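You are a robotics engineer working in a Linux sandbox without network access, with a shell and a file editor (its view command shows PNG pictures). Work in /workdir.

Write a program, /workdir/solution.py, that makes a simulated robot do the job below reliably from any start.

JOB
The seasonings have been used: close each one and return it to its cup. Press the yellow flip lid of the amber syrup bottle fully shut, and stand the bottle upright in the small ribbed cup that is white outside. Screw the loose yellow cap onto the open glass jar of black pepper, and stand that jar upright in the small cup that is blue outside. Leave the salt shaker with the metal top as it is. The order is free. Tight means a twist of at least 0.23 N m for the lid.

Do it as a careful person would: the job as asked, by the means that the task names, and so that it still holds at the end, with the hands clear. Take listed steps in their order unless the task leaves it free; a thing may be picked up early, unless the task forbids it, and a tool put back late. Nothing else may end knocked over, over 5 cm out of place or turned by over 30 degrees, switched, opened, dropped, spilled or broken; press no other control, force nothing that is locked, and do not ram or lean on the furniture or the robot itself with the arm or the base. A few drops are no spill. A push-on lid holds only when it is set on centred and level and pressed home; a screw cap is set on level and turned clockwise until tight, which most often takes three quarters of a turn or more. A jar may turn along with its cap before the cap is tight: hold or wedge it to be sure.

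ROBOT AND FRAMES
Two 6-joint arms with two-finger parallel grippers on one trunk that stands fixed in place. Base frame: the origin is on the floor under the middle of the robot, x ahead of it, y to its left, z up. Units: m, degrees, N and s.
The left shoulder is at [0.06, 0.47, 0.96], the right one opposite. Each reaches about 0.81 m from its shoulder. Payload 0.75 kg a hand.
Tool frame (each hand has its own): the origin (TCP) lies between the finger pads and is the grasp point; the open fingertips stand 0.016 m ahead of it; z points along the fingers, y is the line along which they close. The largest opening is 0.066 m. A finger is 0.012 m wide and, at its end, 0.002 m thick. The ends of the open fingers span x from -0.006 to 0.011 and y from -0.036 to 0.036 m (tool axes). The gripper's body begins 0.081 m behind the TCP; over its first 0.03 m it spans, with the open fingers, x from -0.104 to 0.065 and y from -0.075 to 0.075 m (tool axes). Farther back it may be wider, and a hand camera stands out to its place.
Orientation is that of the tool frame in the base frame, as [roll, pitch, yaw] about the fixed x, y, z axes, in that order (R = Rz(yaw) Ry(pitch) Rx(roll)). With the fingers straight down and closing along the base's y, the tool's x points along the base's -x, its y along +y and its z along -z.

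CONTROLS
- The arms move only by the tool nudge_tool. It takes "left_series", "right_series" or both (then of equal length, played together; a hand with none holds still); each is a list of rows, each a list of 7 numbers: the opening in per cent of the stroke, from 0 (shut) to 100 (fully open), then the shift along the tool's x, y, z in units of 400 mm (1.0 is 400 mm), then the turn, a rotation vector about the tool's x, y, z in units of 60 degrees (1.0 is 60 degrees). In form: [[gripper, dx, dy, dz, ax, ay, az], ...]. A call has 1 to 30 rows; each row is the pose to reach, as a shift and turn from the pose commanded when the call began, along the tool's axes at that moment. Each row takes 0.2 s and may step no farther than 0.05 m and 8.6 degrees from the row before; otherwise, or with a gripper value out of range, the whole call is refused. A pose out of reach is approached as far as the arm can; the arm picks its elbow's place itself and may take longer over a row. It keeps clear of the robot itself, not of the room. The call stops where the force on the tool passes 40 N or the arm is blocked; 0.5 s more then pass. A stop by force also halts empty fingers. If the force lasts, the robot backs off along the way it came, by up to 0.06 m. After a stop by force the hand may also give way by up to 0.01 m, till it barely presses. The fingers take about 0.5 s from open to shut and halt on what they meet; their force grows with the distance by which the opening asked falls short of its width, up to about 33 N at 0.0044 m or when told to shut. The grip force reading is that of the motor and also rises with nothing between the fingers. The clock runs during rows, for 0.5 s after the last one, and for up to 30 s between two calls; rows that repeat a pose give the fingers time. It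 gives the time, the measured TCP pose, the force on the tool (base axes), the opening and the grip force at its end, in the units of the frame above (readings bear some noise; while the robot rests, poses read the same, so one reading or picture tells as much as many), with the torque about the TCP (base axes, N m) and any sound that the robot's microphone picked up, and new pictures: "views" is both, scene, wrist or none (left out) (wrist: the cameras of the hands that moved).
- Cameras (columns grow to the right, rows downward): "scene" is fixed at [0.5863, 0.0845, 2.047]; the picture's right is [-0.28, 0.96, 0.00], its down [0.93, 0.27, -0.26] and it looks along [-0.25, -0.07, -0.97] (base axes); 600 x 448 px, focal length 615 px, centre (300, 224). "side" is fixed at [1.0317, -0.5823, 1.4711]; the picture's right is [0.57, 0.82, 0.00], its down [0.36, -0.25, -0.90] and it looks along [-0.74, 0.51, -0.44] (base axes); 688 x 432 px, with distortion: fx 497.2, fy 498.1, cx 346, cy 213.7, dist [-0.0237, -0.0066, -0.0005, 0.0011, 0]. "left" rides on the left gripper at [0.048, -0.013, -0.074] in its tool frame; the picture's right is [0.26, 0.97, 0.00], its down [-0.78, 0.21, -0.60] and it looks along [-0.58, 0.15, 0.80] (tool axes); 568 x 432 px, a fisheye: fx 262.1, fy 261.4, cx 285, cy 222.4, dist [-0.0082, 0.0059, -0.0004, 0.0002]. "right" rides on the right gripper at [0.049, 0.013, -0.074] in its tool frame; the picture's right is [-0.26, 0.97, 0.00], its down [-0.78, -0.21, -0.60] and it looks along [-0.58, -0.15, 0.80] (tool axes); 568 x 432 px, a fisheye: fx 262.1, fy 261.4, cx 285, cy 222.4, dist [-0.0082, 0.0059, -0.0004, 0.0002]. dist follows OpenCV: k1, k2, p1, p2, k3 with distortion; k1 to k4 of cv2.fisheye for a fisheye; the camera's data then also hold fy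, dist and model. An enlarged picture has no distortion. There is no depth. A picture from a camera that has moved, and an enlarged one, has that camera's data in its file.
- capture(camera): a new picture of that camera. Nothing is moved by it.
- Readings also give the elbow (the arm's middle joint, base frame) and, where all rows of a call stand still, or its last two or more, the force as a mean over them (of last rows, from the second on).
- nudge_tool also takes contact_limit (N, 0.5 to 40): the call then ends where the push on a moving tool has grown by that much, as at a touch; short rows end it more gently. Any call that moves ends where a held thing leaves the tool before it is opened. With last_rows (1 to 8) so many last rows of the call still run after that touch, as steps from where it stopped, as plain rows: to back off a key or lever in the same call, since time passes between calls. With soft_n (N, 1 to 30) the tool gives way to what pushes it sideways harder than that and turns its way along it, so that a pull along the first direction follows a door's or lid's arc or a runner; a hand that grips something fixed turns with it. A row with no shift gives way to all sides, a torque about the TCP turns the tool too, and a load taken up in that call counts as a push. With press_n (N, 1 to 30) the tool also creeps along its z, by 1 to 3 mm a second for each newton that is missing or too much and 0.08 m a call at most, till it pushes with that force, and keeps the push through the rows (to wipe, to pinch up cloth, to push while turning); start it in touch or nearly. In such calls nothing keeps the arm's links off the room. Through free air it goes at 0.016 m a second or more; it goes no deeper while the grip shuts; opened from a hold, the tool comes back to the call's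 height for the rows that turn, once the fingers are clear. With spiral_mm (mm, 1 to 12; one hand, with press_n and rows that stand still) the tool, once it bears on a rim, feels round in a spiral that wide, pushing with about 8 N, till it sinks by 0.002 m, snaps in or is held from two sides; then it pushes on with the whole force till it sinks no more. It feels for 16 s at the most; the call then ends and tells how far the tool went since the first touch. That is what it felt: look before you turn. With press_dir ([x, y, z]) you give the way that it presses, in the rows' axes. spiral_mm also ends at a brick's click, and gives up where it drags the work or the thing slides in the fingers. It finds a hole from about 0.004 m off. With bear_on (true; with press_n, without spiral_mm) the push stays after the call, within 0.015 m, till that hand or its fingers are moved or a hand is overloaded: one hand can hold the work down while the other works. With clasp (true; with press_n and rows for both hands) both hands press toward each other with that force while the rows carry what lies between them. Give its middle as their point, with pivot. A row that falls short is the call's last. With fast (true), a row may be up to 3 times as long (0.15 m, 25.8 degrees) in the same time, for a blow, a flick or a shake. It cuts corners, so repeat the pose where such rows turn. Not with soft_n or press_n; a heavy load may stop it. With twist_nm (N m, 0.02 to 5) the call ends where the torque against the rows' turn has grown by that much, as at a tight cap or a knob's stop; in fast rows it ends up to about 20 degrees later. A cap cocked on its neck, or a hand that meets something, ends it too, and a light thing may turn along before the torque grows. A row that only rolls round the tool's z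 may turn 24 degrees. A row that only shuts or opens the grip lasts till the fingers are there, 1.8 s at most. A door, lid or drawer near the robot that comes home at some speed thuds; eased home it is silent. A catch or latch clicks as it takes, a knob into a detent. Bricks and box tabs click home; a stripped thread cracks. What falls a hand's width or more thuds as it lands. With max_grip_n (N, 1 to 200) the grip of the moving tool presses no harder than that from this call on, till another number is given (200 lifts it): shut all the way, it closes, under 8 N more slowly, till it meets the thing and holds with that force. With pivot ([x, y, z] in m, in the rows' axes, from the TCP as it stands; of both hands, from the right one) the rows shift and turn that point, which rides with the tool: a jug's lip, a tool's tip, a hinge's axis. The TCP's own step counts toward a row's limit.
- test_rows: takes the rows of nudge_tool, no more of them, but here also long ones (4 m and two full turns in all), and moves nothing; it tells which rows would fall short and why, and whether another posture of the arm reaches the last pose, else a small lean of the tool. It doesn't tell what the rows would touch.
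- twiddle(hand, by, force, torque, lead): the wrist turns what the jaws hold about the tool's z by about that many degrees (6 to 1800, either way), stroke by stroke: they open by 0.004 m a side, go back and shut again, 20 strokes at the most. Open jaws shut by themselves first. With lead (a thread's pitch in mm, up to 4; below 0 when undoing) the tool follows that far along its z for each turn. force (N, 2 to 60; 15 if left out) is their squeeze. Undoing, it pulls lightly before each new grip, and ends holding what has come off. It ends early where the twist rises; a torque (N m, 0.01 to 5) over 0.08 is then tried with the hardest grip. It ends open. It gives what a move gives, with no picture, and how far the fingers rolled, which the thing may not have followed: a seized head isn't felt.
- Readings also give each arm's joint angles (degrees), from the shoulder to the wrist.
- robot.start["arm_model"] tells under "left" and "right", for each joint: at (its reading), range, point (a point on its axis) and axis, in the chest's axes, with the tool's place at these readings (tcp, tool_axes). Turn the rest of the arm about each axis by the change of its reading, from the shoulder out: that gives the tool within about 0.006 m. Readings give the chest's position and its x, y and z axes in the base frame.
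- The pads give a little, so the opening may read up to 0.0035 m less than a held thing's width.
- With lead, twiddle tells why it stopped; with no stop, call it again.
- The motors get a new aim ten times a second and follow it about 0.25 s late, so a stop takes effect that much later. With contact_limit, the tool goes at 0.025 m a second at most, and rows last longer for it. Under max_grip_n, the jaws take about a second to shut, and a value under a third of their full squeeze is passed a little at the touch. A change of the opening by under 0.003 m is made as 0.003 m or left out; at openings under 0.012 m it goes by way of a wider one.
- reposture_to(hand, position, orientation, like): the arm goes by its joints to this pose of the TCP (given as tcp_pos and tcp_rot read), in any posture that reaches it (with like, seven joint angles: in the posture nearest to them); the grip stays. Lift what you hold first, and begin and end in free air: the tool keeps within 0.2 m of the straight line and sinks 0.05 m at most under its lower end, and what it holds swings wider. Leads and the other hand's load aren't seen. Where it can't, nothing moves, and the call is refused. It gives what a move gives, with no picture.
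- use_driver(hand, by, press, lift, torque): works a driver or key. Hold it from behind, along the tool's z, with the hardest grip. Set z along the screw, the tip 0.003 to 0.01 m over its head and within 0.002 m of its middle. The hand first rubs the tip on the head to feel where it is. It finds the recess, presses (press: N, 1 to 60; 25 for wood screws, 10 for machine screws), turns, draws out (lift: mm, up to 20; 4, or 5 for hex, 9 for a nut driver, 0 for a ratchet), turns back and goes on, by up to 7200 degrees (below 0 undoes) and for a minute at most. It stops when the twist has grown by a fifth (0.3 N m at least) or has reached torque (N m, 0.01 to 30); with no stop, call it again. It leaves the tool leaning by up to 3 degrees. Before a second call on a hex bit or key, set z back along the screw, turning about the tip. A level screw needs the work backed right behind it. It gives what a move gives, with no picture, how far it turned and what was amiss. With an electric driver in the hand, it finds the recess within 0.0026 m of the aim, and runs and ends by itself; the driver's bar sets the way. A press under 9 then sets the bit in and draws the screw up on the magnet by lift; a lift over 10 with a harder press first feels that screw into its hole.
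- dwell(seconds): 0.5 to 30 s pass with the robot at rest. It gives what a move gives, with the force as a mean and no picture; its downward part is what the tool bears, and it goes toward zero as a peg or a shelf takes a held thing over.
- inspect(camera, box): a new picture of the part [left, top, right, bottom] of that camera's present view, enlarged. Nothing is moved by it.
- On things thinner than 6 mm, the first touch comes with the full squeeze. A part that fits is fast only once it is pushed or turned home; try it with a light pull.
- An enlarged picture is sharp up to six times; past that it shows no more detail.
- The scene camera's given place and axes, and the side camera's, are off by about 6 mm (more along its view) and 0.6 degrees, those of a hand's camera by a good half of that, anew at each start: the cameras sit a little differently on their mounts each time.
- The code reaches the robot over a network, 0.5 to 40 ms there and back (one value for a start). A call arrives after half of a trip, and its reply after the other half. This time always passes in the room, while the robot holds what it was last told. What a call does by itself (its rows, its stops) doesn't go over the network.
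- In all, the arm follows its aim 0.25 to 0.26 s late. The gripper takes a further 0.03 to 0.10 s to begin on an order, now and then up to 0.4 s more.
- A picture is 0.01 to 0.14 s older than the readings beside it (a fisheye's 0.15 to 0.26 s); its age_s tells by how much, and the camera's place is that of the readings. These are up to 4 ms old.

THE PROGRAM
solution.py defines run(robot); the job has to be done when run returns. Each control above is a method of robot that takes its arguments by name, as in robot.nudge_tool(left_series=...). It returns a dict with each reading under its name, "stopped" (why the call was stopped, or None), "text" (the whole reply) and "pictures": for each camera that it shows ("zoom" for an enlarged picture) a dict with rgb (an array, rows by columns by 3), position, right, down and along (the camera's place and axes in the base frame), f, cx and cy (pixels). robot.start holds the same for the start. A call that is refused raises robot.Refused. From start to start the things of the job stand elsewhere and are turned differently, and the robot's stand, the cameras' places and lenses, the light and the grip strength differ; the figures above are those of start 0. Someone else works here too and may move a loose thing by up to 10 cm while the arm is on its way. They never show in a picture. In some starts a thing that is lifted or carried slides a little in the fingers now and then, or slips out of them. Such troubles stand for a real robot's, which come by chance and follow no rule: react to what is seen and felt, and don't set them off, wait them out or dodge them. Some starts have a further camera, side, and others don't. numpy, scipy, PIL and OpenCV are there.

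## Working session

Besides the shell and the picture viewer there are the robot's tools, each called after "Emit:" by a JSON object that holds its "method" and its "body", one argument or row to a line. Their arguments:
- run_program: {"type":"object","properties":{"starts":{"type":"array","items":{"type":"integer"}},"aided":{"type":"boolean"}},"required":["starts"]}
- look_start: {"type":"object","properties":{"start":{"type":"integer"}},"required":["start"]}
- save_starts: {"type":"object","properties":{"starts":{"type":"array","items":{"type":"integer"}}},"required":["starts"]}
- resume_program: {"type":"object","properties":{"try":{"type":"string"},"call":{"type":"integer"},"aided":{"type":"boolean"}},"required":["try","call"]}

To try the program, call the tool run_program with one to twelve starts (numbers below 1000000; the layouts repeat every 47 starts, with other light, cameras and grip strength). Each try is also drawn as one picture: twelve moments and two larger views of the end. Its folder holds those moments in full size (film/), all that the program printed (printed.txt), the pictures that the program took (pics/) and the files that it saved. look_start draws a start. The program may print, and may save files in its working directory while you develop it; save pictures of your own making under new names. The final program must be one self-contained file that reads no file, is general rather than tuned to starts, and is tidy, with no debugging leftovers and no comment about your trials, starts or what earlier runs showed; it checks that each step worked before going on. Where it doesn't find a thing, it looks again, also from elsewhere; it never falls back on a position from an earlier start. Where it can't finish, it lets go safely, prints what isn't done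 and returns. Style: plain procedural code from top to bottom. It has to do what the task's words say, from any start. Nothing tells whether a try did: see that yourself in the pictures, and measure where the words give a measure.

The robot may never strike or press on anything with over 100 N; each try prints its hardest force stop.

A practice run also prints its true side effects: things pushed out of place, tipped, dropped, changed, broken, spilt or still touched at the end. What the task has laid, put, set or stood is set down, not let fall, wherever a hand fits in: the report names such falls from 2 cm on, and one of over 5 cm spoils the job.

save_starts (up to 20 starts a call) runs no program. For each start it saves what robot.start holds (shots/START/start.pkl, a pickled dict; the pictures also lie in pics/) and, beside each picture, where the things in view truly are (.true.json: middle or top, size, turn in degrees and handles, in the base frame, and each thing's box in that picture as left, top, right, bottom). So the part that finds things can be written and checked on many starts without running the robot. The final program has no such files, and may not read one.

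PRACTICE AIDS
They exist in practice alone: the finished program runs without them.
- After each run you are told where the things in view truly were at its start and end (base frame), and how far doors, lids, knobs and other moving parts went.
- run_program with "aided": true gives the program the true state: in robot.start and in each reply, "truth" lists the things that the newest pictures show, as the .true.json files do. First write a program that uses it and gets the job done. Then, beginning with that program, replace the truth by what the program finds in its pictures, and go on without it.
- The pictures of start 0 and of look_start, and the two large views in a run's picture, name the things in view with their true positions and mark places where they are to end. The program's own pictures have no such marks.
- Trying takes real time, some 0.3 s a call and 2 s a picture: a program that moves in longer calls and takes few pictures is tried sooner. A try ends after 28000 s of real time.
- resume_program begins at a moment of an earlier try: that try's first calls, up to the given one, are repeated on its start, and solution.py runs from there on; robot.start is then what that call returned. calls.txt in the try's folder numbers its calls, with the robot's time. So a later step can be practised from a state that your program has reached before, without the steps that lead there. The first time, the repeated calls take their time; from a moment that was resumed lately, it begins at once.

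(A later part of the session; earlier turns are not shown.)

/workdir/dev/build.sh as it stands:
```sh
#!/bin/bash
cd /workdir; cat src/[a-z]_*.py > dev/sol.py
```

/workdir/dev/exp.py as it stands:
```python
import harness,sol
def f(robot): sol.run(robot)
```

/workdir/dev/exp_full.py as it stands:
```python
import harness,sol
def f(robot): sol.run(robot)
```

```bash
cd /workdir; sed -n '/STEP lid/,$p' runs/058_start313/log.txt | cut -c1-170 | head -120; for s in 266 360 265 186 184 263 247; do echo == $s; sed -n '/STEP lid/,$p' runs/058_start$s/log.txt | grep -B9 -A1 "press_n=8" | grep nudge| cut -c1-130; done
```

```text
[21] STEP lid
[21] CHECKPOINT lid_21
[22] LOOK 22 scene bottle .87/.9 lid .86/.8 blue .81/.7 cap .94/1.0 jar .41/1.0 white .74/1.0 shaker .50/1.0 | err  
[22] >> move_to bottle
[22] >> grasp left bottle -45 90
[22] >> reach_round left bottle -45 90
[23] nudge l 20  (534.2 166.8 1091.3) F (2 -1 7) Mz -0.05 j6 -2 w66.0 
[24] LOOK 24 scene bottle .87/.9 lid .86/.8 blue .74/.6 jar .44/1.0 white .73/1.0 shaker .49/1.0 | err  
[25] LOOK 25 left left .90/1.0 bottle .88/.6 | err  
[26] nudge l 8  (481.7 52.7 1073.8) F (4 -2 6) Mz -0.1 j6 0 w66.0 
[27] LOOK 27 left left .64/1.0 bottle .79/.6 lid .84/.6 | err  
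[28] nudge l 6  (502.4 31.5 1073.6) F (-12 11 -1) Mz 0.01 j6 0 w66.0 
[29] LOOK 29 left left .68/1.0 bottle .80/.7 lid .89/.6 | err  
[30] nudge l 6  (522.2 13.0 1075.2) F (-13 11 -1) Mz 0.02 j6 -2 w66.0 
[31] LOOK 31 left left .68/1.0 bottle .85/.7 lid .85/.5 | err  
[32] nudge l 7  (522.2 12.6 1075.4) F (-8 7 0) Mz 0.0 j6 -2 w36.8 
[33] nudge l 5  (524.2 11.2 1076.6) F (1 1 -14) Mz 0.0 j6 -2 w36.8 
[34] nudge l 5  (521.8 13.3 1101.6) F (1 1 -7) Mz 0.04 j6 -2 w37.0 
[35] nudge l 3  (518.5 13.8 1100.8) F (14 -15 -0) Mz 0.02 j6 -2 w37.0 
[36] nudge l 3  (518.9 15.1 1101.2) F (3 -6 0) Mz 0.1 j6 -1 w37.0 
[37] nudge l 3  (520.5 13.5 1101.5) F (-11 12 -0) Mz 0.0 j6 -1 w37.0 
[38] nudge l 3  (521.1 13.8 1101.4) F (-3 4 3) Mz -0.05 j6 -2 w37.0 
[39] nudge l 3  (521.5 13.2 1101.0) F (-6 8 5) Mz 0.0 j6 -3 w37.0 
[40] nudge l 3  (521.7 13.0 1101.0) F (-4 4 0) Mz 0.06 j6 -1 w37.0 
[41] >> study_hold left bottle
[41] >> side_view right
[42] nudge r 24  (358.3 -171.8 1176.4) F (-11 -12 -12) Mz -0.12 j6 0 w66.0 
[44] nudge r 23  (351.9 -466.9 1175.5) F (12 2 10) Mz -0.03 j6 0 w66.0 
[45] LOOK 43 right right .86/1.0 bottle .69/.7 lid .60/.5 white .72/1.0 shaker .47/1.0 | err  
[45] LOOK 43 right right .86/1.0 bottle .84/.8 lid .62/.6 white .72/1.0 shaker .49/1.0 | err  
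[45] LOOK 45 left left .88/.7 bottle .75/.7 lid .84/.5 | err  
[46] nudge l 5  (523.3 11.1 1098.0) F (1 1 -6) Mz 0.02 j6 -2 w37.0 
[47] nudge l 5  (521.9 9.9 1109.1) F (1 -1 -11) Mz 0.05 j6 0 w37.0 
[48] nudge l 4  (522.0 13.0 1120.1) F (15 -14 -4) Mz -0.06 j6 -1 w37.0 
[49] >> study_hold left bottle
[49] >> side_view right
[50] nudge r 22  (386.6 -160.4 1175.7) F (-12 -13 -13) Mz -0.09 j6 0 w66.0 
[52] nudge r 22  (352.0 -468.1 1175.8) F (12 1 10) Mz 0.04 j6 0 w66.0 
[53] LOOK 51 right right .88/1.0 bottle .83/.7 lid .59/.7 white .74/1.0 shaker .42/1.0 | err  
[53] LOOK 51 right right .88/1.0 bottle .83/.8 lid .64/.6 white .73/1.0 shaker .39/1.0 | err  
[53] LOOK 53 left left .92/.7 bottle .59/.7 lid .84/.5 | err  
[54] LOOK 54 scene lid .78/.4 blue .82/1.0 cap .94/1.0 jar .35/.3 white .73/1.0 shaker .46/1.0 | err  
[54] >> set_down left bottle
[54] >> hover left bottle 1
[55] nudge l 9  (424.1 41.3 1125.4) F (13 -12 -5) Mz -0.06 j6 21 w37.0 
[56] >> study_hold left bottle
[56] >> side_view right
[57] nudge r 24  (326.2 -154.4 1178.1) F (-9 -12 -12) Mz 0.05 j6 0 w66.0 
[58] nudge r 3  (306.2 -124.5 1178.2) F (-7 -14 -12) Mz 0.04 j6 0 w66.0 
[60] nudge r 24  (363.9 -436.0 1179.2) F (12 2 10) Mz 0.04 j6 0 w66.0 
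[61] nudge r 4  (347.7 -472.5 1175.7) F (11 1 11) Mz -0.06 j6 0 w66.0 
[62] LOOK 59 right right .91/1.0 bottle .76/.9 lid .75/.6 white .67/1.0 shaker .45/1.0 | err  
[62] LOOK 59 right right .91/1.0 bottle .88/.9 lid .76/.6 white .69/1.0 shaker .47/1.0 | err  
[62] LOOK 62 left left .75/.8 bottle .78/.7 lid .68/.7 | err  
[63] LOOK 63 scene bottle .61/.3 lid .84/.5 blue .82/1.0 cap .94/1.0 white .73/1.0 shaker .48/1.0 | err  
[64] nudge l 5  (426.6 42.3 1125.0) F (-12 10 -2) Mz 0.3 j6 106 w37.0 
[65] nudge l 3  (425.6 43.0 1120.2) F (8 -5 -2) Mz -0.38 j6 104 w37.0 
[65] >> lower left bottle -50
[66] nudge l 5  (427.9 41.9 1108.8) F (0 -3 1) Mz 0.31 j6 95 w37.0 
[67] nudge l 6 press_n=3 (428.0 42.3 1105.5) F (1 -3 2) Mz 0.29 j6 91 w37.0 
[68] nudge l 6 press_n=3 (428.0 42.3 1104.4) F (-1 -1 4) Mz 0.3 j6 88 w37.0 
[69] nudge l 6 press_n=3 (428.2 42.5 1104.4) F (-1 -0 2) Mz 0.16 j6 88 w37.0 
[69] >> release left bottle 52
[70] nudge l 3  (427.0 41.7 1104.4) F (6 -6 -0) Mz -0.14 j6 89 w66.0 
[71] nudge l 9  (395.2 86.8 1122.9) F (9 -13 -0) Mz 0.34 j6 98 w66.0 
[72] LOOK 72 left left .91/1.0 bottle .87/.7 lid .67/.9 shaker .73/.5 | err  
[73] nudge l 23  (339.7 475.1 1177.9) F (1 -2 -9) Mz 0.12 j6 0 w66.0 
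[74] nudge r 18  (497.6 -151.8 1164.4) F (-14 -11 -8) Mz -0.01 j6 -6 w66.0 
[75] LOOK 75 scene bottle .87/.8 lid .62/.7 blue .81/.7 cap .94/1.0 jar .40/1.0 white .72/1.0 shaker .47/1.0 | err  
[76] LOOK 76 right right .85/1.0 bottle .82/.6 lid .49/1.0 blue .81/1.0 cap .90/.5 | err  
[77] nudge r 8  (463.5 17.4 1153.9) F (-14 -17 -8) Mz 0.0 j6 -9 w66.0 
[77] >> measure_lid right
[78] LOOK 78 right right .89/1.0 bottle .30/.3 blue .81/1.0 cap .90/1.0 | err  
[78] LOOK 78 right right .89/1.0 bottle .31/.3 lid .86/.9 blue .82/1.0 cap .92/1.0 | err  
[78]    = 86.36711530539868
[79] nudge r 3  (464.4 18.2 1156.1) F (-0 1 3) Mz 0.04 j6 -9 w0.0 
[80] nudge r 6  (478.8 5.5 1133.5) F (13 15 8) Mz 0.08 j6 -14 w0.0 
[81] nudge r 3  (479.1 4.4 1138.9) F (-12 -10 -9) Mz -0.13 j6 -15 w0.0 
[82] LOOK 82 right right .69/1.0 bottle .36/.3 lid .86/1.0 blue .83/1.0 cap .89/1.0 | err  
[83] nudge r 5  (480.6 4.2 1114.2) F (15 16 6) Mz 0.11 j6 -16 w0.0 
[84] nudge r 5  (470.7 8.2 1121.6) F (16 15 3) Mz -0.01 j6 -13 w0.0 
[85] nudge r 4  (456.9 12.3 1128.0) F (17 17 6) Mz 0.1 j6 -10 w0.0 
[86] nudge r 3  (446.1 19.0 1125.8) F (6 9 2) Mz -0.09 j6 -12 w0.0 
[87] nudge r 5  (425.9 25.6 1116.9) F (15 17 5) Mz 0.04 j6 -3 w0.0 
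[88] nudge r 10 press_n=8 (424.4 23.3 1107.5) F (10 15 12) Mz 0.02 j6 -3 w0.0 heard: click
[89] nudge r 6  (425.2 22.2 1130.6) F (-13 -16 -8) Mz -0.03 j6 -2 w0.0 
[90] nudge r 3  (424.8 22.1 1131.2) F (-8 -12 -8) Mz 0.03 j6 -2 w66.0 
[90] >> measure_lid right
[91] LOOK 91 right right .90/1.0 bottle .69/.7 blue .82/1.0 cap .93/1.0 jar .52/.6 | err  
[91] LOOK 91 right right .90/1.0 bottle .91/.5 lid .69/.9 blue .80/1.0 cap .92/1.0 jar .51/.6 | err  
[91]    = 1.3818831478355593
[91] >> free_hands
[92] nudge l 3  (333.6 478.0 1182.6) F (5 1 -0) Mz 0.04 j6 0 w66.0 
[93] nudge r 3  (424.8 22.8 1131.7) F (-9 -11 -9) Mz 0.0 j6 -2 w66.0 
[94] nudge r 24  (371.0 -445.6 1173.2) F (13 1 9) Mz 0.06 j6 0 w66.0 
[95] nudge r 3  (339.8 -467.1 1175.3) F (12 1 9) Mz 0.05 j6 0 w66.0 
[95] PRINT Not done: the bottle is not in the white cup
[95] PRINT Not done: the jar's cap is not tight
[95] PRINT Not done: the jar is not in the blue cup
== 266
[59] nudge r 3  (457.9 25.2 1146.3) F (-19 -17 -10) Mz -0.13 j6 -44 w0.0 
[60] nudge r 4  (457.5 25.1 1123.0) F (20 18 8) Mz 0.22 j6 -46 w0.0 
[61] nudge r 5  (452.6 19.1 1140.6) F (21 17 8) Mz 0.29 j6 -46 w0.0 
[63] nudge r 5  (452.0 19.4 1121.2) F (20 17 6) Mz 0.26 j6 -50 w0.0 
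[64] nudge r 3  (443.4 21.2 1122.1) F (-2 -3 -6) Mz -0.24 j6 -50 w0.0 
[65] nudge r 4  (431.4 21.8 1131.3) F (20 16 6) Mz 0.3 j6 -48 w0.0 
[66] nudge r 3  (423.5 24.1 1126.6) F (4 4 -3) Mz -0.21 j6 -47 w0.0 
[67] nudge r 5  (403.5 26.7 1118.6) F (16 17 5) Mz 0.29 j6 -48 w0.0 
[68] nudge r 10 press_n=8 (401.9 24.9 1107.6) F (12 12 11) Mz 0.29 j6 -55 w0.0 heard: click
[69] nudge r 6  (401.0 23.3 1130.3) F (-14 -14 -7) Mz -0.22 j6 -46 w0.0 
== 360
[62] nudge r 5  (454.2 23.3 1138.8) F (9 9 -2) Mz -0.24 j6 -46 w0.0 
[64] nudge r 5  (454.6 20.5 1123.6) F (20 19 6) Mz 0.26 j6 -49 w0.0 
[65] nudge r 3  (446.3 21.7 1125.1) F (-3 -2 -8) Mz -0.32 j6 -50 w0.0 
[66] nudge r 4  (431.6 23.6 1133.7) F (18 16 7) Mz 0.26 j6 -47 w0.0 
[67] nudge r 3  (432.7 24.0 1128.5) F (15 14 6) Mz 0.26 j6 -47 w0.0 
[68] nudge r 3  (424.5 25.8 1125.4) F (4 4 -2) Mz -0.28 j6 -47 w0.0 
[69] nudge r 5  (401.9 27.4 1121.4) F (16 17 6) Mz 0.27 j6 -48 w0.0 
[70] nudge r 3  (403.8 28.5 1117.2) F (14 12 5) Mz 0.3 j6 -46 w0.0 
[71] nudge r 10 press_n=8 (403.2 27.1 1106.9) F (12 11 11) Mz 0.27 j6 -52 w0.0 heard: click
[72] nudge r 6  (401.3 25.8 1128.5) F (-14 -14 -9) Mz -0.24 j6 -45 w0.0 
== 265
[29] nudge l 4  (622.9 119.3 1132.7) F (12 -6 2) Mz 0.25 j6 -84 w0.0 
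[30] nudge l 3  (620.7 118.7 1137.2) F (-10 2 -4) Mz 0.4 j6 -88 w0.0 
[32] nudge l 5  (621.4 119.1 1117.3) F (1 0 5) Mz -0.42 j6 -92 w0.0 
[33] nudge l 3  (615.7 114.9 1120.0) F (4 -1 2) Mz 0.38 j6 -93 w0.0 
[34] nudge l 4  (607.9 109.2 1112.1) F (21 -7 -1) Mz -0.37 j6 -92 w0.0 
[35] nudge l 3  (605.9 109.1 1118.9) F (-3 -0 -6) Mz 0.43 j6 -91 w0.0 
[36] nudge l 3  (600.9 105.7 1122.6) F (2 -3 -2) Mz 0.38 j6 -92 w0.0 
[37] nudge l 6  (582.3 92.4 1115.2) F (17 -8 -2) Mz -0.35 j6 -99 w0.0 
[38] nudge l 10 press_n=8 (579.5 95.0 1101.8) F (7 -4 5) Mz 0.34 j6 -111 w0.0 heard: click
[39] nudge l 6  (581.4 92.9 1122.8) F (2 -0 -8) Mz -0.2 j6 -93 w0.0 
== 186
[28] nudge r 3  (509.7 -51.0 1158.1) F (-10 -8 -8) Mz 0.03 j6 -43 w0.0 
[29] nudge r 4  (510.4 -49.9 1139.2) F (20 14 8) Mz 0.19 j6 -46 w0.0 
[30] nudge r 3  (510.9 -53.6 1141.7) F (-2 0 -5) Mz -0.27 j6 -47 w0.0 
[32] nudge r 5  (508.9 -55.3 1124.5) F (20 13 6) Mz 0.26 j6 -50 w0.0 
[33] nudge r 3  (500.6 -51.5 1128.6) F (-3 -3 -6) Mz -0.13 j6 -51 w0.0 
[34] nudge r 4  (488.5 -48.5 1130.0) F (17 11 3) Mz 0.19 j6 -48 w0.0 
[35] nudge r 3  (480.7 -46.4 1126.5) F (4 2 -1) Mz -0.18 j6 -48 w0.0 
[36] nudge r 5  (461.2 -41.6 1119.6) F (16 11 4) Mz 0.3 j6 -48 w0.0 
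[37] nudge r 10 press_n=8 (460.2 -42.9 1106.7) F (12 10 10) Mz 0.33 j6 -54 w0.0 heard: click
[38] nudge r 6  (460.1 -45.7 1129.0) F (-14 -10 -8) Mz -0.24 j6 -47 w0.0 
== 184
[29] nudge l 5  (553.7 -4.3 1130.5) F (20 -18 6) Mz -0.02 j6 -6 w0.0 
[30] nudge l 4  (552.8 -1.2 1138.3) F (18 -15 3) Mz 0.01 j6 -6 w0.0 
[32] nudge l 5  (552.1 -0.7 1119.6) F (19 -18 4) Mz -0.07 j6 -7 w0.0 
[33] nudge l 4  (553.7 -7.7 1132.8) F (-17 16 -7) Mz 0.03 j6 -4 w0.0 
[34] nudge l 4  (554.5 -10.1 1122.3) F (-9 8 -1) Mz 0.05 j6 -5 w0.0 
[35] nudge l 3  (555.4 -17.4 1122.2) F (-17 17 -7) Mz -0.02 j6 -3 w0.0 
[36] nudge l 3  (557.5 -25.2 1120.2) F (-17 18 -8) Mz -0.01 j6 -1 w0.0 
[37] nudge l 5  (559.7 -41.2 1115.2) F (-18 19 -8) Mz 0.0 j6 0 w0.0 
[38] nudge l 10 press_n=8 (560.5 -44.0 1105.6) F (13 -13 12) Mz -0.01 j6 0 w0.0 heard: click
[39] nudge l 6  (557.8 -40.6 1121.0) F (-20 20 -8) Mz 0.01 j6 0 w0.0 
== 263
[29] nudge l 5  (479.0 -60.3 1136.4) F (13 -17 7) Mz -0.09 j6 -9 w0.0 
[30] nudge l 3  (478.5 -57.6 1134.4) F (17 -21 6) Mz -0.08 j6 -8 w0.0 
[32] nudge l 3  (477.6 -57.1 1119.5) F (10 -12 5) Mz -0.11 j6 -9 w0.0 
[33] nudge l 4  (475.9 -63.2 1125.9) F (-15 19 -8) Mz -0.01 j6 -7 w0.0 
[34] nudge l 3  (474.6 -64.8 1124.2) F (7 -7 6) Mz -0.05 j6 -6 w0.0 
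[35] nudge l 4  (473.4 -73.2 1121.6) F (-13 17 -6) Mz 0.0 j6 -4 w0.0 
[36] nudge l 3  (470.4 -79.8 1119.7) F (-14 20 -7) Mz -0.01 j6 -1 w0.0 
[37] nudge l 5  (464.4 -96.5 1113.4) F (-13 22 -7) Mz -0.08 j6 1 w0.0 
[38] nudge l 10 press_n=8 (464.3 -96.8 1104.7) F (12 -17 14) Mz 0.03 j6 2 w0.0 heard: click
[39] nudge l 6  (462.5 -94.9 1117.5) F (-17 20 -9) Mz -0.04 j6 1 w0.0 
== 247
[31] nudge r 6  (522.4 0.4 1110.7) F (14 13 4) Mz 0.09 j6 -12 w0.0 
[32] nudge r 3  (521.5 1.0 1114.3) F (-7 -7 -7) Mz -0.1 j6 -13 w0.0 
[33] nudge r 3  (523.5 -0.5 1119.4) F (-6 -4 -6) Mz -0.03 j6 -14 w0.0 
[34] nudge r 4  (518.6 7.0 1124.3) F (-10 -11 -4) Mz 0.09 j6 -9 w0.0 
[35] nudge r 4  (514.8 16.4 1127.4) F (-14 -16 -6) Mz -0.02 j6 -4 w0.0 
[36] nudge r 3  (509.3 23.0 1124.5) F (7 7 6) Mz 0.02 j6 -2 w0.0 
[37] nudge r 3  (510.1 21.7 1123.1) F (-3 -4 -2) Mz -0.01 j6 0 w0.0 
[38] nudge r 5  (502.2 35.5 1114.7) F (-11 -17 -6) Mz 0.03 j6 4 w0.0 
[39] nudge r 10 press_n=8 (503.9 37.5 1104.1) F (10 12 13) Mz -0.09 j6 6 w0.0 heard: click
[40] nudge r 6  (501.7 36.1 1120.0) F (-5 -5 -8) Mz 0.02 j6 3 w0.0 
```

```bash
cd /workdir/dev; sed -i 's/if least_cost(shutting()) > 4:/if least_cost(shutting()) > 6:/' ../src/e_lid.py; bash build.sh; grep -n "shutting()) >" sol.py
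```

```text
1286:    if least_cost(shutting()) > 6:
```

Emit:
{"method": "run_program", "body": {
  "starts": [266,313,360,407,454,501]
}}

```text
start 266: the program ran to its end; ended at 110 s after 44 calls; force stops 0; side effects: none; picture: runs/059_start266/film.png
truly, at the start (base frame, m): cane syrup bottle flip lid middle [0.54, 0.002, 1.102], turned to 80.0 degrees (shut 0.0, open 150.0); cane syrup bottle middle [0.521, 0.003, 0.998], turned -92.0 degrees; fat dish top [0.415, -0.102, 0.923], turned 111.0 degrees; spice jar middle [0.31, 0.277, 0.965], turned -163.0 degrees; ramekin top [0.41, 0.496, 0.923], turned -90.0 degrees; lid middle [0.45, 0.386, 0.924], turned -90.0 degrees; salt shaker middle [0.45, -0.204, 0.959], turned -90.0 degrees; ramekin middle [0.41, 0.496, 0.938], turned -90.0 degrees; drippings dish middle [0.415, -0.102, 0.938], turned 111.0 degrees
truly, at the end (base frame, m): cane syrup bottle flip lid middle [0.521, 0.003, 1.086], turned to -0.0 degrees (shut 0.0, open 150.0); cane syrup bottle middle [0.521, 0.003, 0.998], turned -92.0 degrees; fat dish top [0.415, -0.102, 0.923], turned 111.0 degrees; spice jar middle [0.31, 0.277, 0.965], turned -163.0 degrees; ramekin top [0.41, 0.496, 0.923], turned -90.0 degrees; ramekin middle [0.41, 0.496, 0.938], turned -90.0 degrees; lid middle [0.45, 0.386, 0.924], turned -90.0 degrees; salt shaker middle [0.45, -0.204, 0.959], turned -90.0 degrees
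truly, parts that move: cane syrup bottle flip lid turns from 0 (shut) to 150 (open) degrees: 80 at the start, -0 to 80 on the way, -0 at the end
Not done: the bottle is not in the white cup
Not done: the jar's cap is not tight
Not done: the jar is not in the blue cup

start 313: the program ran to its end; ended at 105 s after 43 calls; force stops 0; side effects: none; picture: runs/059_start313/film.png
truly, at the start (base frame, m): cane syrup bottle flip lid middle [0.54, 0.002, 1.102], turned to 80.0 degrees (shut 0.0, open 150.0); cane syrup bottle middle [0.521, 0.003, 0.998], turned -92.0 degrees; fat dish top [0.415, -0.102, 0.923], turned 111.0 degrees; spice jar middle [0.31, 0.277, 0.965], turned -163.0 degrees; ramekin top [0.41, 0.496, 0.923], turned -90.0 degrees; ramekin middle [0.41, 0.496, 0.938], turned -90.0 degrees; lid middle [0.45, 0.386, 0.924], turned -90.0 degrees; salt shaker middle [0.45, -0.204, 0.959], turned -90.0 degrees; drippings dish middle [0.415, -0.102, 0.938], turned 111.0 degrees
truly, at the end (base frame, m): cane syrup bottle flip lid middle [0.521, 0.003, 1.086], turned to -0.0 degrees (shut 0.0, open 150.0); cane syrup bottle middle [0.521, 0.003, 0.998], turned -92.0 degrees; fat dish top [0.415, -0.102, 0.923], turned 111.0 degrees; spice jar middle [0.31, 0.277, 0.965], turned -163.0 degrees; ramekin top [0.41, 0.496, 0.923], turned -90.0 degrees; ramekin middle [0.41, 0.496, 0.938], turned -90.0 degrees; lid middle [0.45, 0.386, 0.924], turned -90.0 degrees; salt shaker middle [0.45, -0.204, 0.959], turned -90.0 degrees
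truly, parts that move: cane syrup bottle flip lid turns from 0 (shut) to 150 (open) degrees: 80 at the start, -0 to 80 on the way, -0 at the end
Not done: the bottle is not in the white cup
Not done: the jar's cap is not tight
Not done: the jar is not in the blue cup

start 360: the program ran to its end; ended at 110 s after 44 calls; force stops 0; side effects: none; picture: runs/059_start360/film.png
truly, at the start (base frame, m): cane syrup bottle flip lid middle [0.54, 0.002, 1.102], turned to 80.0 degrees (shut 0.0, open 150.0); cane syrup bottle middle [0.521, 0.003, 0.998], turned -92.0 degrees; fat dish top [0.415, -0.102, 0.923], turned 111.0 degrees; spice jar middle [0.31, 0.277, 0.965], turned -163.0 degrees; ramekin top [0.41, 0.496, 0.923], turned -90.0 degrees; lid middle [0.45, 0.386, 0.924], turned -90.0 degrees; salt shaker middle [0.45, -0.204, 0.959], turned -90.0 degrees; ramekin middle [0.41, 0.496, 0.938], turned -90.0 degrees; drippings dish middle [0.415, -0.102, 0.938], turned 111.0 degrees
truly, at the end (base frame, m): cane syrup bottle flip lid middle [0.521, 0.003, 1.086], turned to -0.0 degrees (shut 0.0, open 150.0); cane syrup bottle middle [0.521, 0.003, 0.998], turned -92.0 degrees; fat dish top [0.415, -0.102, 0.923], turned 111.0 degrees; spice jar middle [0.31, 0.277, 0.965], turned -163.0 degrees; ramekin top [0.41, 0.496, 0.923], turned -90.0 degrees; ramekin middle [0.41, 0.496, 0.938], turned -90.0 degrees; lid middle [0.45, 0.386, 0.924], turned -90.0 degrees; salt shaker middle [0.45, -0.204, 0.959], turned -90.0 degrees; drippings dish middle [0.415, -0.102, 0.938], turned 111.0 degrees
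truly, parts that move: cane syrup bottle flip lid turns from 0 (shut) to 150 (open) degrees: 80 at the start, -0 to 80 on the way, -0 at the end
Not done: the bottle is not in the white cup
Not done: the jar's cap is not tight
Not done: the jar is not in the blue cup

start 407: the program ran to its end; ended at 113 s after 47 calls; force stops 0; side effects: none; picture: runs/059_start407/film.png
truly, at the start (base frame, m): cane syrup bottle flip lid middle [0.54, 0.002, 1.102], turned to 80.0 degrees (shut 0.0, open 150.0); cane syrup bottle middle [0.521, 0.003, 0.998], turned -92.0 degrees; fat dish top [0.415, -0.102, 0.923], turned 111.0 degrees; spice jar middle [0.31, 0.277, 0.965], turned -163.0 degrees; ramekin top [0.41, 0.496, 0.923], turned -90.0 degrees; lid middle [0.45, 0.386, 0.924], turned -90.0 degrees; salt shaker middle [0.45, -0.204, 0.959], turned -90.0 degrees; ramekin middle [0.41, 0.496, 0.938], turned -90.0 degrees; drippings dish middle [0.415, -0.102, 0.938], turned 111.0 degrees
truly, at the end (base frame, m): cane syrup bottle flip lid middle [0.521, 0.003, 1.086], turned to -0.0 degrees (shut 0.0, open 150.0); cane syrup bottle middle [0.521, 0.003, 0.998], turned -92.0 degrees; fat dish top [0.415, -0.102, 0.923], turned 111.0 degrees; spice jar middle [0.31, 0.277, 0.965], turned -163.0 degrees; ramekin top [0.41, 0.496, 0.923], turned -90.0 degrees; ramekin middle [0.41, 0.496, 0.938], turned -90.0 degrees; lid middle [0.45, 0.386, 0.924], turned -90.0 degrees; salt shaker middle [0.45, -0.204, 0.959], turned -90.0 degrees; drippings dish middle [0.415, -0.102, 0.938], turned 111.0 degrees
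truly, parts that move: cane syrup bottle flip lid turns from 0 (shut) to 150 (open) degrees: 80 at the start, -0 to 80 on the way, -0 at the end
Not done: the bottle is not in the white cup
Not done: the jar's cap is not tight
Not done: the jar is not in the blue cup

start 454: the program ran to its end; ended at 113 s after 47 calls; force stops 0; side effects: none; picture: runs/059_start454/film.png
truly, at the start (base frame, m): cane syrup bottle flip lid middle [0.54, 0.002, 1.102], turned to 80.0 degrees (shut 0.0, open 150.0); cane syrup bottle middle [0.521, 0.003, 0.998], turned -92.0 degrees; fat dish top [0.415, -0.102, 0.923], turned 111.0 degrees; spice jar middle [0.31, 0.277, 0.965], turned -163.0 degrees; ramekin top [0.41, 0.496, 0.923], turned -90.0 degrees; lid middle [0.45, 0.386, 0.924], turned -90.0 degrees; salt shaker middle [0.45, -0.204, 0.959], turned -90.0 degrees; ramekin middle [0.41, 0.496, 0.938], turned -90.0 degrees; drippings dish middle [0.415, -0.102, 0.938], turned 111.0 degrees
truly, at the end (base frame, m): cane syrup bottle flip lid middle [0.521, 0.003, 1.086], turned to -0.0 degrees (shut 0.0, open 150.0); cane syrup bottle middle [0.521, 0.003, 0.998], turned -92.0 degrees; fat dish top [0.415, -0.102, 0.923], turned 111.0 degrees; spice jar middle [0.31, 0.277, 0.965], turned -163.0 degrees; ramekin top [0.41, 0.496, 0.923], turned -90.0 degrees; ramekin middle [0.41, 0.496, 0.938], turned -90.0 degrees; lid middle [0.45, 0.386, 0.924], turned -90.0 degrees; salt shaker middle [0.45, -0.204, 0.959], turned -90.0 degrees; drippings dish middle [0.415, -0.102, 0.938], turned 111.0 degrees
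truly, parts that move: cane syrup bottle flip lid turns from 0 (shut) to 150 (open) degrees: 80 at the start, -0 to 80 on the way, -0 at the end
Not done: the bottle is not in the white cup
Not done: the jar's cap is not tight
Not done: the jar is not in the blue cup

start 501: the program ran to its end; ended at 108 s after 46 calls; force stops 0; side effects: none; picture: runs/059_start501/film.png
truly, at the start (base frame, m): cane syrup bottle flip lid middle [0.54, 0.002, 1.102], turned to 80.0 degrees (shut 0.0, open 150.0); cane syrup bottle middle [0.521, 0.003, 0.998], turned -92.0 degrees; fat dish top [0.415, -0.102, 0.923], turned 111.0 degrees; spice jar middle [0.31, 0.277, 0.965], turned -163.0 degrees; ramekin top [0.41, 0.496, 0.923], turned -90.0 degrees; ramekin middle [0.41, 0.496, 0.938], turned -90.0 degrees; lid middle [0.45, 0.386, 0.924], turned -90.0 degrees; salt shaker middle [0.45, -0.204, 0.959], turned -90.0 degrees; drippings dish middle [0.415, -0.102, 0.938], turned 111.0 degrees
truly, at the end (base frame, m): cane syrup bottle flip lid middle [0.521, 0.003, 1.086], turned to -0.0 degrees (shut 0.0, open 150.0); cane syrup bottle middle [0.521, 0.003, 0.998], turned -92.0 degrees; fat dish top [0.415, -0.102, 0.923], turned 111.0 degrees; spice jar middle [0.31, 0.277, 0.965], turned -163.0 degrees; ramekin top [0.41, 0.496, 0.923], turned -90.0 degrees; ramekin middle [0.41, 0.496, 0.938], turned -90.0 degrees; lid middle [0.45, 0.386, 0.924], turned -90.0 degrees; salt shaker middle [0.45, -0.204, 0.959], turned -90.0 degrees; drippings dish middle [0.415, -0.102, 0.938], turned 111.0 degrees
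truly, parts that move: cane syrup bottle flip lid turns from 0 (shut) to 150 (open) degrees: 80 at the start, -0 to 80 on the way, -0 at the end
Not done: the bottle is not in the white cup
Not done: the jar's cap is not tight
Not done: the jar is not in the blue cup
```

```bash
cd /workdir; cp dev/exp_full.py dev/exp.py; python /tmp/lint.py; cp dev/sol.py solution.py; cp dev/sol.py dev/sol_060.py; grep -n "open(\|import \|pickle" solution.py
```

```text
unused top ['run']
dups []
longest 140 lines 1940
7:import cv2
8:import numpy as np
9:from scipy.ndimage import maximum_filter1d
10:from scipy.spatial.transform import Rotation
```

Emit:
{"method": "run_program", "body": {
  "starts": [268,269,270,271,272,273,274,275,276,277,278,279]
}}

```text
start 268: the program ran to its end; ended at 375 s after 234 calls; force stops 0; side effects: none; picture: runs/060_start268/film.png
truly, at the start (base frame, m): cane syrup bottle flip lid middle [0.321, -0.013, 1.102], turned to 80.0 degrees (shut 0.0, open 150.0); cane syrup bottle middle [0.339, -0.008, 0.998], turned 105.0 degrees; fat dish top [0.345, -0.193, 0.923], turned -85.0 degrees; spice jar middle [0.484, 0.091, 0.965], turned -10.0 degrees; ramekin top [0.452, 0.287, 0.923], turned 178.0 degrees; salt shaker middle [0.45, -0.386, 0.959], turned -90.0 degrees; ramekin middle [0.452, 0.287, 0.938], turned 178.0 degrees; drippings dish middle [0.345, -0.193, 0.938], turned -85.0 degrees; lid middle [0.45, 0.204, 0.924], turned -90.0 degrees; disposer button middle [0.628, -0.642, 0.933], slid to -0.0 (shut 0.0, open 0.006)
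truly, at the end (base frame, m): cane syrup bottle flip lid middle [0.345, -0.194, 1.094], turned to -0.0 degrees (shut 0.0, open 150.0); cane syrup bottle middle [0.345, -0.194, 1.006], turned 91.0 degrees; fat dish top [0.345, -0.193, 0.923], turned -85.0 degrees; spice jar middle [0.451, 0.286, 0.973], turned 7.0 degrees; ramekin top [0.452, 0.287, 0.923], turned 178.0 degrees; salt shaker middle [0.45, -0.386, 0.959], turned -90.0 degrees; lid middle [0.451, 0.286, 1.018], turned 79.0 degrees; ramekin middle [0.452, 0.287, 0.938], turned 178.0 degrees; drippings dish middle [0.345, -0.193, 0.938], turned -85.0 degrees; disposer button middle [0.628, -0.642, 0.933], slid to -0.0 (shut 0.0, open 0.006); soap pump middle [0.634, -0.762, 1.053], slid to -0.0 (shut 0.0, open 0.014)
truly, parts that move: cane syrup bottle flip lid turns from 0 (shut) to 150 (open) degrees: 80 at the start, -0 to 80 on the way, -0 at the end; disposer button slides from 0 (shut) to 6 (open) mm: -0 at the start, -0 to -0 on the way, -0 at the end; soap pump slides from 0 (shut) to 14 (open) mm: -0 at the start, -0 to -0 on the way, -0 at the end; soap spout collar turns from 0 (shut) to 60 (open) degrees: 0 at the start, 0 to 0 on the way, 0 at the end

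start 269: the program ran to its end; ended at 392 s after 246 calls; force stops 0; side effects: none; picture: runs/060_start269/film.png
truly, at the start (base frame, m): cane syrup bottle flip lid middle [0.524, -0.21, 1.102], turned to 80.0 degrees (shut 0.0, open 150.0); cane syrup bottle middle [0.541, -0.219, 0.998], turned 63.0 degrees; fat dish top [0.354, -0.197, 0.923], turned -119.0 degrees; spice jar middle [0.428, -0.07, 0.965], turned 120.0 degrees; ramekin top [0.409, 0.286, 0.923], turned -66.0 degrees; salt shaker middle [0.502, -0.45, 0.959], turned -90.0 degrees; ramekin middle [0.409, 0.286, 0.938], turned -66.0 degrees; drippings dish middle [0.354, -0.197, 0.938], turned -119.0 degrees
truly, at the end (base frame, m): cane syrup bottle flip lid middle [0.354, -0.195, 1.094], turned to -0.0 degrees (shut 0.0, open 150.0); cane syrup bottle middle [0.354, -0.195, 1.006], turned 80.0 degrees; fat dish top [0.354, -0.197, 0.923], turned -119.0 degrees; spice jar middle [0.411, 0.285, 0.973], turned 145.0 degrees; ramekin top [0.409, 0.286, 0.923], turned -66.0 degrees; lid middle [0.411, 0.285, 1.018], turned 15.0 degrees; salt shaker middle [0.502, -0.45, 0.959], turned -90.0 degrees; ramekin middle [0.409, 0.286, 0.938], turned -66.0 degrees; drippings dish middle [0.354, -0.197, 0.938], turned -119.0 degrees
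truly, parts that move: cane syrup bottle flip lid turns from 0 (shut) to 150 (open) degrees: 80 at the start, -0 to 80 on the way, -0 at the end

start 270: the program ran to its end; ended at 403 s after 257 calls; force stops 0; side effects: none; picture: runs/060_start270/film.png
truly, at the start (base frame, m): cane syrup bottle flip lid middle [0.594, 0.047, 1.102], turned to 80.0 degrees (shut 0.0, open 150.0); cane syrup bottle middle [0.603, 0.03, 0.998], turned 29.0 degrees; fat dish top [0.498, -0.217, 0.923], turned -86.0 degrees; spice jar middle [0.41, 0.164, 0.965], turned 178.0 degrees; ramekin top [0.402, 0.354, 0.923], turned -81.0 degrees; ramekin middle [0.402, 0.354, 0.938], turned -81.0 degrees; salt shaker middle [0.5, -0.333, 0.959], turned -90.0 degrees; lid middle [0.5, 0.257, 0.924], turned -90.0 degrees; drippings dish middle [0.498, -0.217, 0.938], turned -86.0 degrees
truly, at the end (base frame, m): cane syrup bottle flip lid middle [0.496, -0.216, 1.094], turned to -0.0 degrees (shut 0.0, open 150.0); cane syrup bottle middle [0.496, -0.216, 1.006], turned -9.0 degrees; fat dish top [0.498, -0.217, 0.923], turned -86.0 degrees; spice jar middle [0.403, 0.354, 0.973], turned -166.0 degrees; ramekin top [0.402, 0.354, 0.923], turned -81.0 degrees; lid middle [0.403, 0.354, 1.018], turned 11.0 degrees; ramekin middle [0.402, 0.354, 0.938], turned -81.0 degrees; salt shaker middle [0.5, -0.333, 0.959], turned -90.0 degrees; drippings dish middle [0.498, -0.217, 0.938], turned -86.0 degrees
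truly, parts that move: cane syrup bottle flip lid turns from 0 (shut) to 150 (open) degrees: 80 at the start, -0 to 80 on the way, -0 at the end

start 271: the program ran to its end; ended at 414 s after 242 calls; force stops 0; side effects: none; picture: runs/060_start271/film.png
truly, at the start (base frame, m): cane syrup bottle flip lid middle [0.4, -0.048, 1.102], turned to 80.0 degrees (shut 0.0, open 150.0); cane syrup bottle middle [0.419, -0.05, 0.998], turned 83.0 degrees; fat dish top [0.389, -0.17, 0.923], turned 163.0 degrees; spice jar middle [0.419, 0.291, 0.965], turned -11.0 degrees; ramekin top [0.46, 0.434, 0.923], turned -90.0 degrees; salt shaker middle [0.5, -0.266, 0.959], turned -90.0 degrees; drippings dish middle [0.389, -0.17, 0.938], turned 163.0 degrees; lid middle [0.5, 0.324, 0.924], turned -90.0 degrees; ramekin middle [0.46, 0.434, 0.938], turned -90.0 degrees
truly, at the end (base frame, m): cane syrup bottle flip lid middle [0.388, -0.168, 1.094], turned to -0.0 degrees (shut 0.0, open 150.0); cane syrup bottle middle [0.388, -0.168, 1.006], turned 82.0 degrees; fat dish top [0.389, -0.169, 0.923], turned 163.0 degrees; spice jar middle [0.464, 0.436, 0.973], turned 8.0 degrees; ramekin top [0.46, 0.434, 0.923], turned -90.0 degrees; lid middle [0.464, 0.436, 1.018], turned 52.0 degrees; ramekin middle [0.46, 0.434, 0.938], turned -90.0 degrees; salt shaker middle [0.5, -0.266, 0.959], turned -90.0 degrees; drippings dish middle [0.389, -0.169, 0.938], turned 163.0 degrees
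truly, parts that move: cane syrup bottle flip lid turns from 0 (shut) to 150 (open) degrees: 80 at the start, -0 to 80 on the way, -0 at the end

start 272: the program ran to its end; ended at 382 s after 243 calls; force stops 0; side effects: none; picture: runs/060_start272/film.png
truly, at the start (base frame, m): cane syrup bottle flip lid middle [0.453, -0.062, 1.102], turned to 80.0 degrees (shut 0.0, open 150.0); cane syrup bottle middle [0.468, -0.073, 0.998], turned 53.0 degrees; fat dish top [0.516, -0.207, 0.923], turned 167.0 degrees; spice jar middle [0.451, 0.068, 0.965], turned 178.0 degrees; ramekin top [0.38, 0.391, 0.923], turned 142.0 degrees; ramekin middle [0.38, 0.391, 0.938], turned 142.0 degrees; salt shaker middle [0.45, -0.385, 0.959], turned -90.0 degrees; lid middle [0.45, 0.205, 0.924], turned -90.0 degrees; drippings dish middle [0.516, -0.207, 0.938], turned 167.0 degrees; disposer button middle [0.628, -0.642, 0.933], slid to -0.0 (shut 0.0, open 0.006)
truly, at the end (base frame, m): cane syrup bottle flip lid middle [0.516, -0.209, 1.094], turned to -0.0 degrees (shut 0.0, open 150.0); cane syrup bottle middle [0.516, -0.208, 1.006], turned 37.0 degrees; fat dish top [0.516, -0.207, 0.923], turned 167.0 degrees; spice jar middle [0.381, 0.392, 0.973], turned -150.0 degrees; ramekin top [0.38, 0.391, 0.923], turned 142.0 degrees; lid middle [0.381, 0.392, 1.018], turned 30.0 degrees; ramekin middle [0.38, 0.391, 0.938], turned 142.0 degrees; salt shaker middle [0.45, -0.385, 0.959], turned -90.0 degrees; drippings dish middle [0.516, -0.207, 0.938], turned 167.0 degrees; disposer button middle [0.628, -0.642, 0.933], slid to -0.0 (shut 0.0, open 0.006); soap pump middle [0.634, -0.762, 1.053], slid to -0.0 (shut 0.0, open 0.014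)
truly, parts that move: cane syrup bottle flip lid turns from 0 (shut) to 150 (open) degrees: 80 at the start, -0 to 80 on the way, -0 at the end; disposer button slides from 0 (shut) to 6 (open) mm: -0 at the start, -0 to -0 on the way, -0 at the end; soap pump slides from 0 (shut) to 14 (open) mm: -0 at the start, -0 to -0 on the way, -0 at the end

start 273: the program ran to its end; ended at 435 s after 256 calls; force stops 0; side effects: none; picture: runs/060_start273/film.png
truly, at the start (base frame, m): cane syrup bottle flip lid middle [0.379, -0.028, 1.102], turned to 80.0 degrees (shut 0.0, open 150.0); cane syrup bottle middle [0.397, -0.034, 0.998], turned 72.0 degrees; fat dish top [0.365, -0.238, 0.923], turned -8.0 degrees; spice jar middle [0.398, 0.138, 0.965], turned 165.0 degrees; ramekin top [0.491, 0.328, 0.923], turned 150.0 degrees; salt shaker middle [0.519, -0.4, 0.959], turned -90.0 degrees; ramekin middle [0.491, 0.328, 0.938], turned 150.0 degrees; drippings dish middle [0.365, -0.238, 0.938], turned -8.0 degrees; lid middle [0.519, 0.19, 0.924], turned -90.0 degrees
truly, at the end (base frame, m): cane syrup bottle flip lid middle [0.365, -0.238, 1.094], turned to -0.0 degrees (shut 0.0, open 150.0); cane syrup bottle middle [0.365, -0.238, 1.006], turned 60.0 degrees; fat dish top [0.365, -0.238, 0.923], turned -8.0 degrees; spice jar middle [0.494, 0.329, 0.973], turned -168.0 degrees; ramekin top [0.491, 0.328, 0.923], turned 150.0 degrees; lid middle [0.494, 0.329, 1.018], turned 24.0 degrees; salt shaker middle [0.519, -0.4, 0.959], turned -90.0 degrees; ramekin middle [0.491, 0.328, 0.938], turned 150.0 degrees; drippings dish middle [0.365, -0.238, 0.938], turned -8.0 degrees
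truly, parts that move: cane syrup bottle flip lid turns from 0 (shut) to 150 (open) degrees: 80 at the start, -0 to 80 on the way, -0 at the end

start 274: the program ran to its end; ended at 395 s after 261 calls; force stops 0; side effects: none; picture: runs/060_start274/film.png
truly, at the start (base frame, m): cane syrup bottle flip lid middle [0.435, -0.106, 1.102], turned to 80.0 degrees (shut 0.0, open 150.0); cane syrup bottle middle [0.449, -0.093, 0.998], turned 133.0 degrees; fat dish top [0.597, -0.247, 0.923], turned 75.0 degrees; spice jar middle [0.454, 0.005, 0.965], turned -146.0 degrees; ramekin top [0.438, 0.363, 0.923], turned 132.0 degrees; ramekin middle [0.438, 0.363, 0.938], turned 132.0 degrees; salt shaker middle [0.55, -0.392, 0.959], turned -90.0 degrees; drippings dish middle [0.597, -0.247, 0.938], turned 75.0 degrees; lid middle [0.55, 0.198, 0.924], turned -90.0 degrees
truly, at the end (base frame, m): cane syrup bottle flip lid middle [0.597, -0.245, 1.094], turned to -0.0 degrees (shut 0.0, open 150.0); cane syrup bottle middle [0.597, -0.245, 1.006], turned 112.0 degrees; fat dish top [0.597, -0.247, 0.923], turned 76.0 degrees; spice jar middle [0.439, 0.361, 0.973], turned -118.0 degrees; ramekin top [0.438, 0.363, 0.923], turned 132.0 degrees; lid middle [0.439, 0.361, 1.018], turned 16.0 degrees; ramekin middle [0.438, 0.363, 0.938], turned 132.0 degrees; salt shaker middle [0.55, -0.392, 0.959], turned -90.0 degrees; drippings dish middle [0.597, -0.247, 0.938], turned 76.0 degrees
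truly, parts that move: cane syrup bottle flip lid turns from 0 (shut) to 150 (open) degrees: 80 at the start, -0 to 80 on the way, -0 at the end; disposer button slides from 0 (shut) to 6 (open) mm: -0 at the start, -0 to -0 on the way, -0 at the end

start 275: the program ran to its end; ended at 407 s after 254 calls; force stops 0; side effects: none; picture: runs/060_start275/film.png
truly, at the start (base frame, m): cane syrup bottle flip lid middle [0.601, -0.049, 1.102], turned to 80.0 degrees (shut 0.0, open 150.0); cane syrup bottle middle [0.582, -0.046, 0.998], turned -98.0 degrees; fat dish top [0.378, -0.117, 0.923], turned -166.0 degrees; spice jar middle [0.417, 0.092, 0.965], turned -83.0 degrees; ramekin middle [0.46, 0.355, 0.938], turned -90.0 degrees; salt shaker middle [0.5, -0.345, 0.959], turned -90.0 degrees; lid middle [0.5, 0.245, 0.924], turned -90.0 degrees; drippings dish middle [0.378, -0.117, 0.938], turned -166.0 degrees
truly, at the end (base frame, m): cane syrup bottle flip lid middle [0.384, -0.117, 1.094], turned to -0.0 degrees (shut 0.0, open 150.0); cane syrup bottle middle [0.384, -0.117, 1.006], turned -91.0 degrees; fat dish top [0.378, -0.117, 0.923], turned -166.0 degrees; spice jar middle [0.461, 0.356, 0.973], turned -52.0 degrees; ramekin top [0.46, 0.355, 0.923], turned -90.0 degrees; lid middle [0.461, 0.356, 1.018], turned 33.0 degrees; ramekin middle [0.46, 0.355, 0.938], turned -90.0 degrees; salt shaker middle [0.5, -0.345, 0.959], turned -90.0 degrees; drippings dish middle [0.378, -0.117, 0.938], turned -166.0 degrees
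truly, parts that move: cane syrup bottle flip lid turns from 0 (shut) to 150 (open) degrees: 80 at the start, -0 to 80 on the way, -0 at the end

start 276: the program ran to its end; ended at 419 s after 266 calls; force stops 0; side effects: none; picture: runs/060_start276/film.png
truly, at the start (base frame, m): cane syrup bottle flip lid middle [0.572, 0.076, 1.102], turned to 80.0 degrees (shut 0.0, open 150.0); cane syrup bottle middle [0.554, 0.071, 0.998], turned -73.0 degrees; fat dish top [0.338, -0.216, 0.923], turned -1.0 degrees; spice jar middle [0.469, 0.125, 0.965], turned -123.0 degrees; ramekin top [0.36, 0.336, 0.923], turned 72.0 degrees; ramekin middle [0.36, 0.336, 0.938], turned 72.0 degrees; salt shaker middle [0.45, -0.296, 0.959], turned -90.0 degrees; lid middle [0.45, 0.294, 0.924], turned -90.0 degrees; drippings dish middle [0.338, -0.216, 0.938], turned -1.0 degrees
truly, at the end (base frame, m): cane syrup bottle flip lid middle [0.338, -0.215, 1.094], turned to -0.0 degrees (shut 0.0, open 150.0); cane syrup bottle middle [0.338, -0.215, 1.006], turned -101.0 degrees; fat dish top [0.338, -0.216, 0.923], turned -1.0 degrees; spice jar middle [0.36, 0.335, 0.973], turned -106.0 degrees; ramekin top [0.36, 0.336, 0.923], turned 72.0 degrees; lid middle [0.36, 0.335, 1.018], turned -8.0 degrees; ramekin middle [0.36, 0.336, 0.938], turned 72.0 degrees; salt shaker middle [0.45, -0.296, 0.959], turned -90.0 degrees; drippings dish middle [0.338, -0.216, 0.938], turned -1.0 degrees
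truly, parts that move: cane syrup bottle flip lid turns from 0 (shut) to 150 (open) degrees: 80 at the start, -0 to 80 on the way, -0 at the end

start 277: the program ran to its end; ended at 398 s after 246 calls; force stops 0; side effects: none; picture: runs/060_start277/film.png
truly, at the start (base frame, m): cane syrup bottle flip lid middle [0.472, -0.036, 1.102], turned to 80.0 degrees (shut 0.0, open 150.0); cane syrup bottle middle [0.458, -0.048, 0.998], turned -49.0 degrees; fat dish top [0.393, -0.192, 0.923], turned -94.0 degrees; spice jar middle [0.594, 0.085, 0.965], turned 35.0 degrees; ramekin top [0.434, 0.231, 0.923], turned 164.0 degrees; salt shaker middle [0.5, -0.457, 0.959], turned -90.0 degrees; ramekin middle [0.434, 0.231, 0.938], turned 164.0 degrees; drippings dish middle [0.393, -0.192, 0.938], turned -94.0 degrees
truly, at the end (base frame, m): cane syrup bottle flip lid middle [0.393, -0.19, 1.094], turned to -0.0 degrees (shut 0.0, open 150.0); cane syrup bottle middle [0.393, -0.19, 1.006], turned -56.0 degrees; fat dish top [0.393, -0.192, 0.923], turned -94.0 degrees; spice jar middle [0.434, 0.229, 0.973], turned 36.0 degrees; ramekin top [0.434, 0.231, 0.923], turned 164.0 degrees; salt shaker middle [0.5, -0.457, 0.959], turned -90.0 degrees; lid middle [0.434, 0.229, 1.018], turned 11.0 degrees; ramekin middle [0.434, 0.231, 0.938], turned 164.0 degrees; drippings dish middle [0.393, -0.192, 0.938], turned -94.0 degrees
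truly, parts that move: cane syrup bottle flip lid turns from 0 (shut) to 150 (open) degrees: 80 at the start, -0 to 80 on the way, -0 at the end

start 278: the program ran to its end; ended at 411 s after 256 calls; force stops 0; side effects: none; picture: runs/060_start278/film.png
truly, at the start (base frame, m): cane syrup bottle flip lid middle [0.568, -0.023, 1.102], turned to 80.0 degrees (shut 0.0, open 150.0); cane syrup bottle middle [0.571, -0.042, 0.998], turned 9.0 degrees; fat dish top [0.365, -0.17, 0.923], turned -105.0 degrees; spice jar middle [0.34, 0.238, 0.965], turned 17.0 degrees; ramekin top [0.336, 0.341, 0.923], turned -174.0 degrees; ramekin middle [0.336, 0.341, 0.938], turned -174.0 degrees; salt shaker middle [0.45, -0.312, 0.959], turned -90.0 degrees; lid middle [0.45, 0.278, 0.924], turned -90.0 degrees; drippings dish middle [0.365, -0.17, 0.938], turned -105.0 degrees
truly, at the end (base frame, m): cane syrup bottle flip lid middle [0.364, -0.171, 1.094], turned to -0.0 degrees (shut 0.0, open 150.0); cane syrup bottle middle [0.364, -0.171, 1.006], turned 12.0 degrees; fat dish top [0.365, -0.17, 0.923], turned -105.0 degrees; spice jar middle [0.337, 0.34, 0.973], turned 22.0 degrees; ramekin top [0.336, 0.341, 0.923], turned -174.0 degrees; lid middle [0.337, 0.34, 1.018], turned 12.0 degrees; ramekin middle [0.336, 0.341, 0.938], turned -174.0 degrees; salt shaker middle [0.45, -0.312, 0.959], turned -90.0 degrees; drippings dish middle [0.365, -0.17, 0.938], turned -105.0 degrees
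truly, parts that move: cane syrup bottle flip lid turns from 0 (shut) to 150 (open) degrees: 80 at the start, -0 to 80 on the way, -0 at the end

start 279: the program ran to its end; ended at 442 s after 262 calls; force stops 0; side effects: none; picture: runs/060_start279/film.png
truly, at the start (base frame, m): cane syrup bottle flip lid middle [0.563, 0.0, 1.102], turned to 80.0 degrees (shut 0.0, open 150.0); cane syrup bottle middle [0.58, 0.007, 0.998], turned 113.0 degrees; fat dish top [0.466, -0.262, 0.923], turned -70.0 degrees; spice jar middle [0.586, 0.168, 0.965], turned 135.0 degrees; ramekin top [0.632, 0.363, 0.923], turned -178.0 degrees; drippings dish middle [0.466, -0.262, 0.938], turned -70.0 degrees; salt shaker middle [0.587, -0.35, 0.959], turned -90.0 degrees; ramekin middle [0.632, 0.363, 0.938], turned -178.0 degrees; lid middle [0.587, 0.24, 0.924], turned -90.0 degrees
truly, at the end (base frame, m): cane syrup bottle flip lid middle [0.467, -0.261, 1.094], turned to -0.0 degrees (shut 0.0, open 150.0); cane syrup bottle middle [0.467, -0.261, 1.006], turned 98.0 degrees; fat dish top [0.466, -0.262, 0.923], turned -70.0 degrees; spice jar middle [0.631, 0.36, 0.973], turned 153.0 degrees; ramekin top [0.632, 0.363, 0.923], turned -178.0 degrees; lid middle [0.631, 0.36, 1.018], turned -6.0 degrees; drippings dish middle [0.466, -0.262, 0.938], turned -70.0 degrees; salt shaker middle [0.587, -0.35, 0.959], turned -90.0 degrees; ramekin middle [0.632, 0.363, 0.938], turned -178.0 degrees
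truly, parts that move: cane syrup bottle flip lid turns from 0 (shut) to 150 (open) degrees: 80 at the start, -0 to 80 on the way, -0 at the end
```

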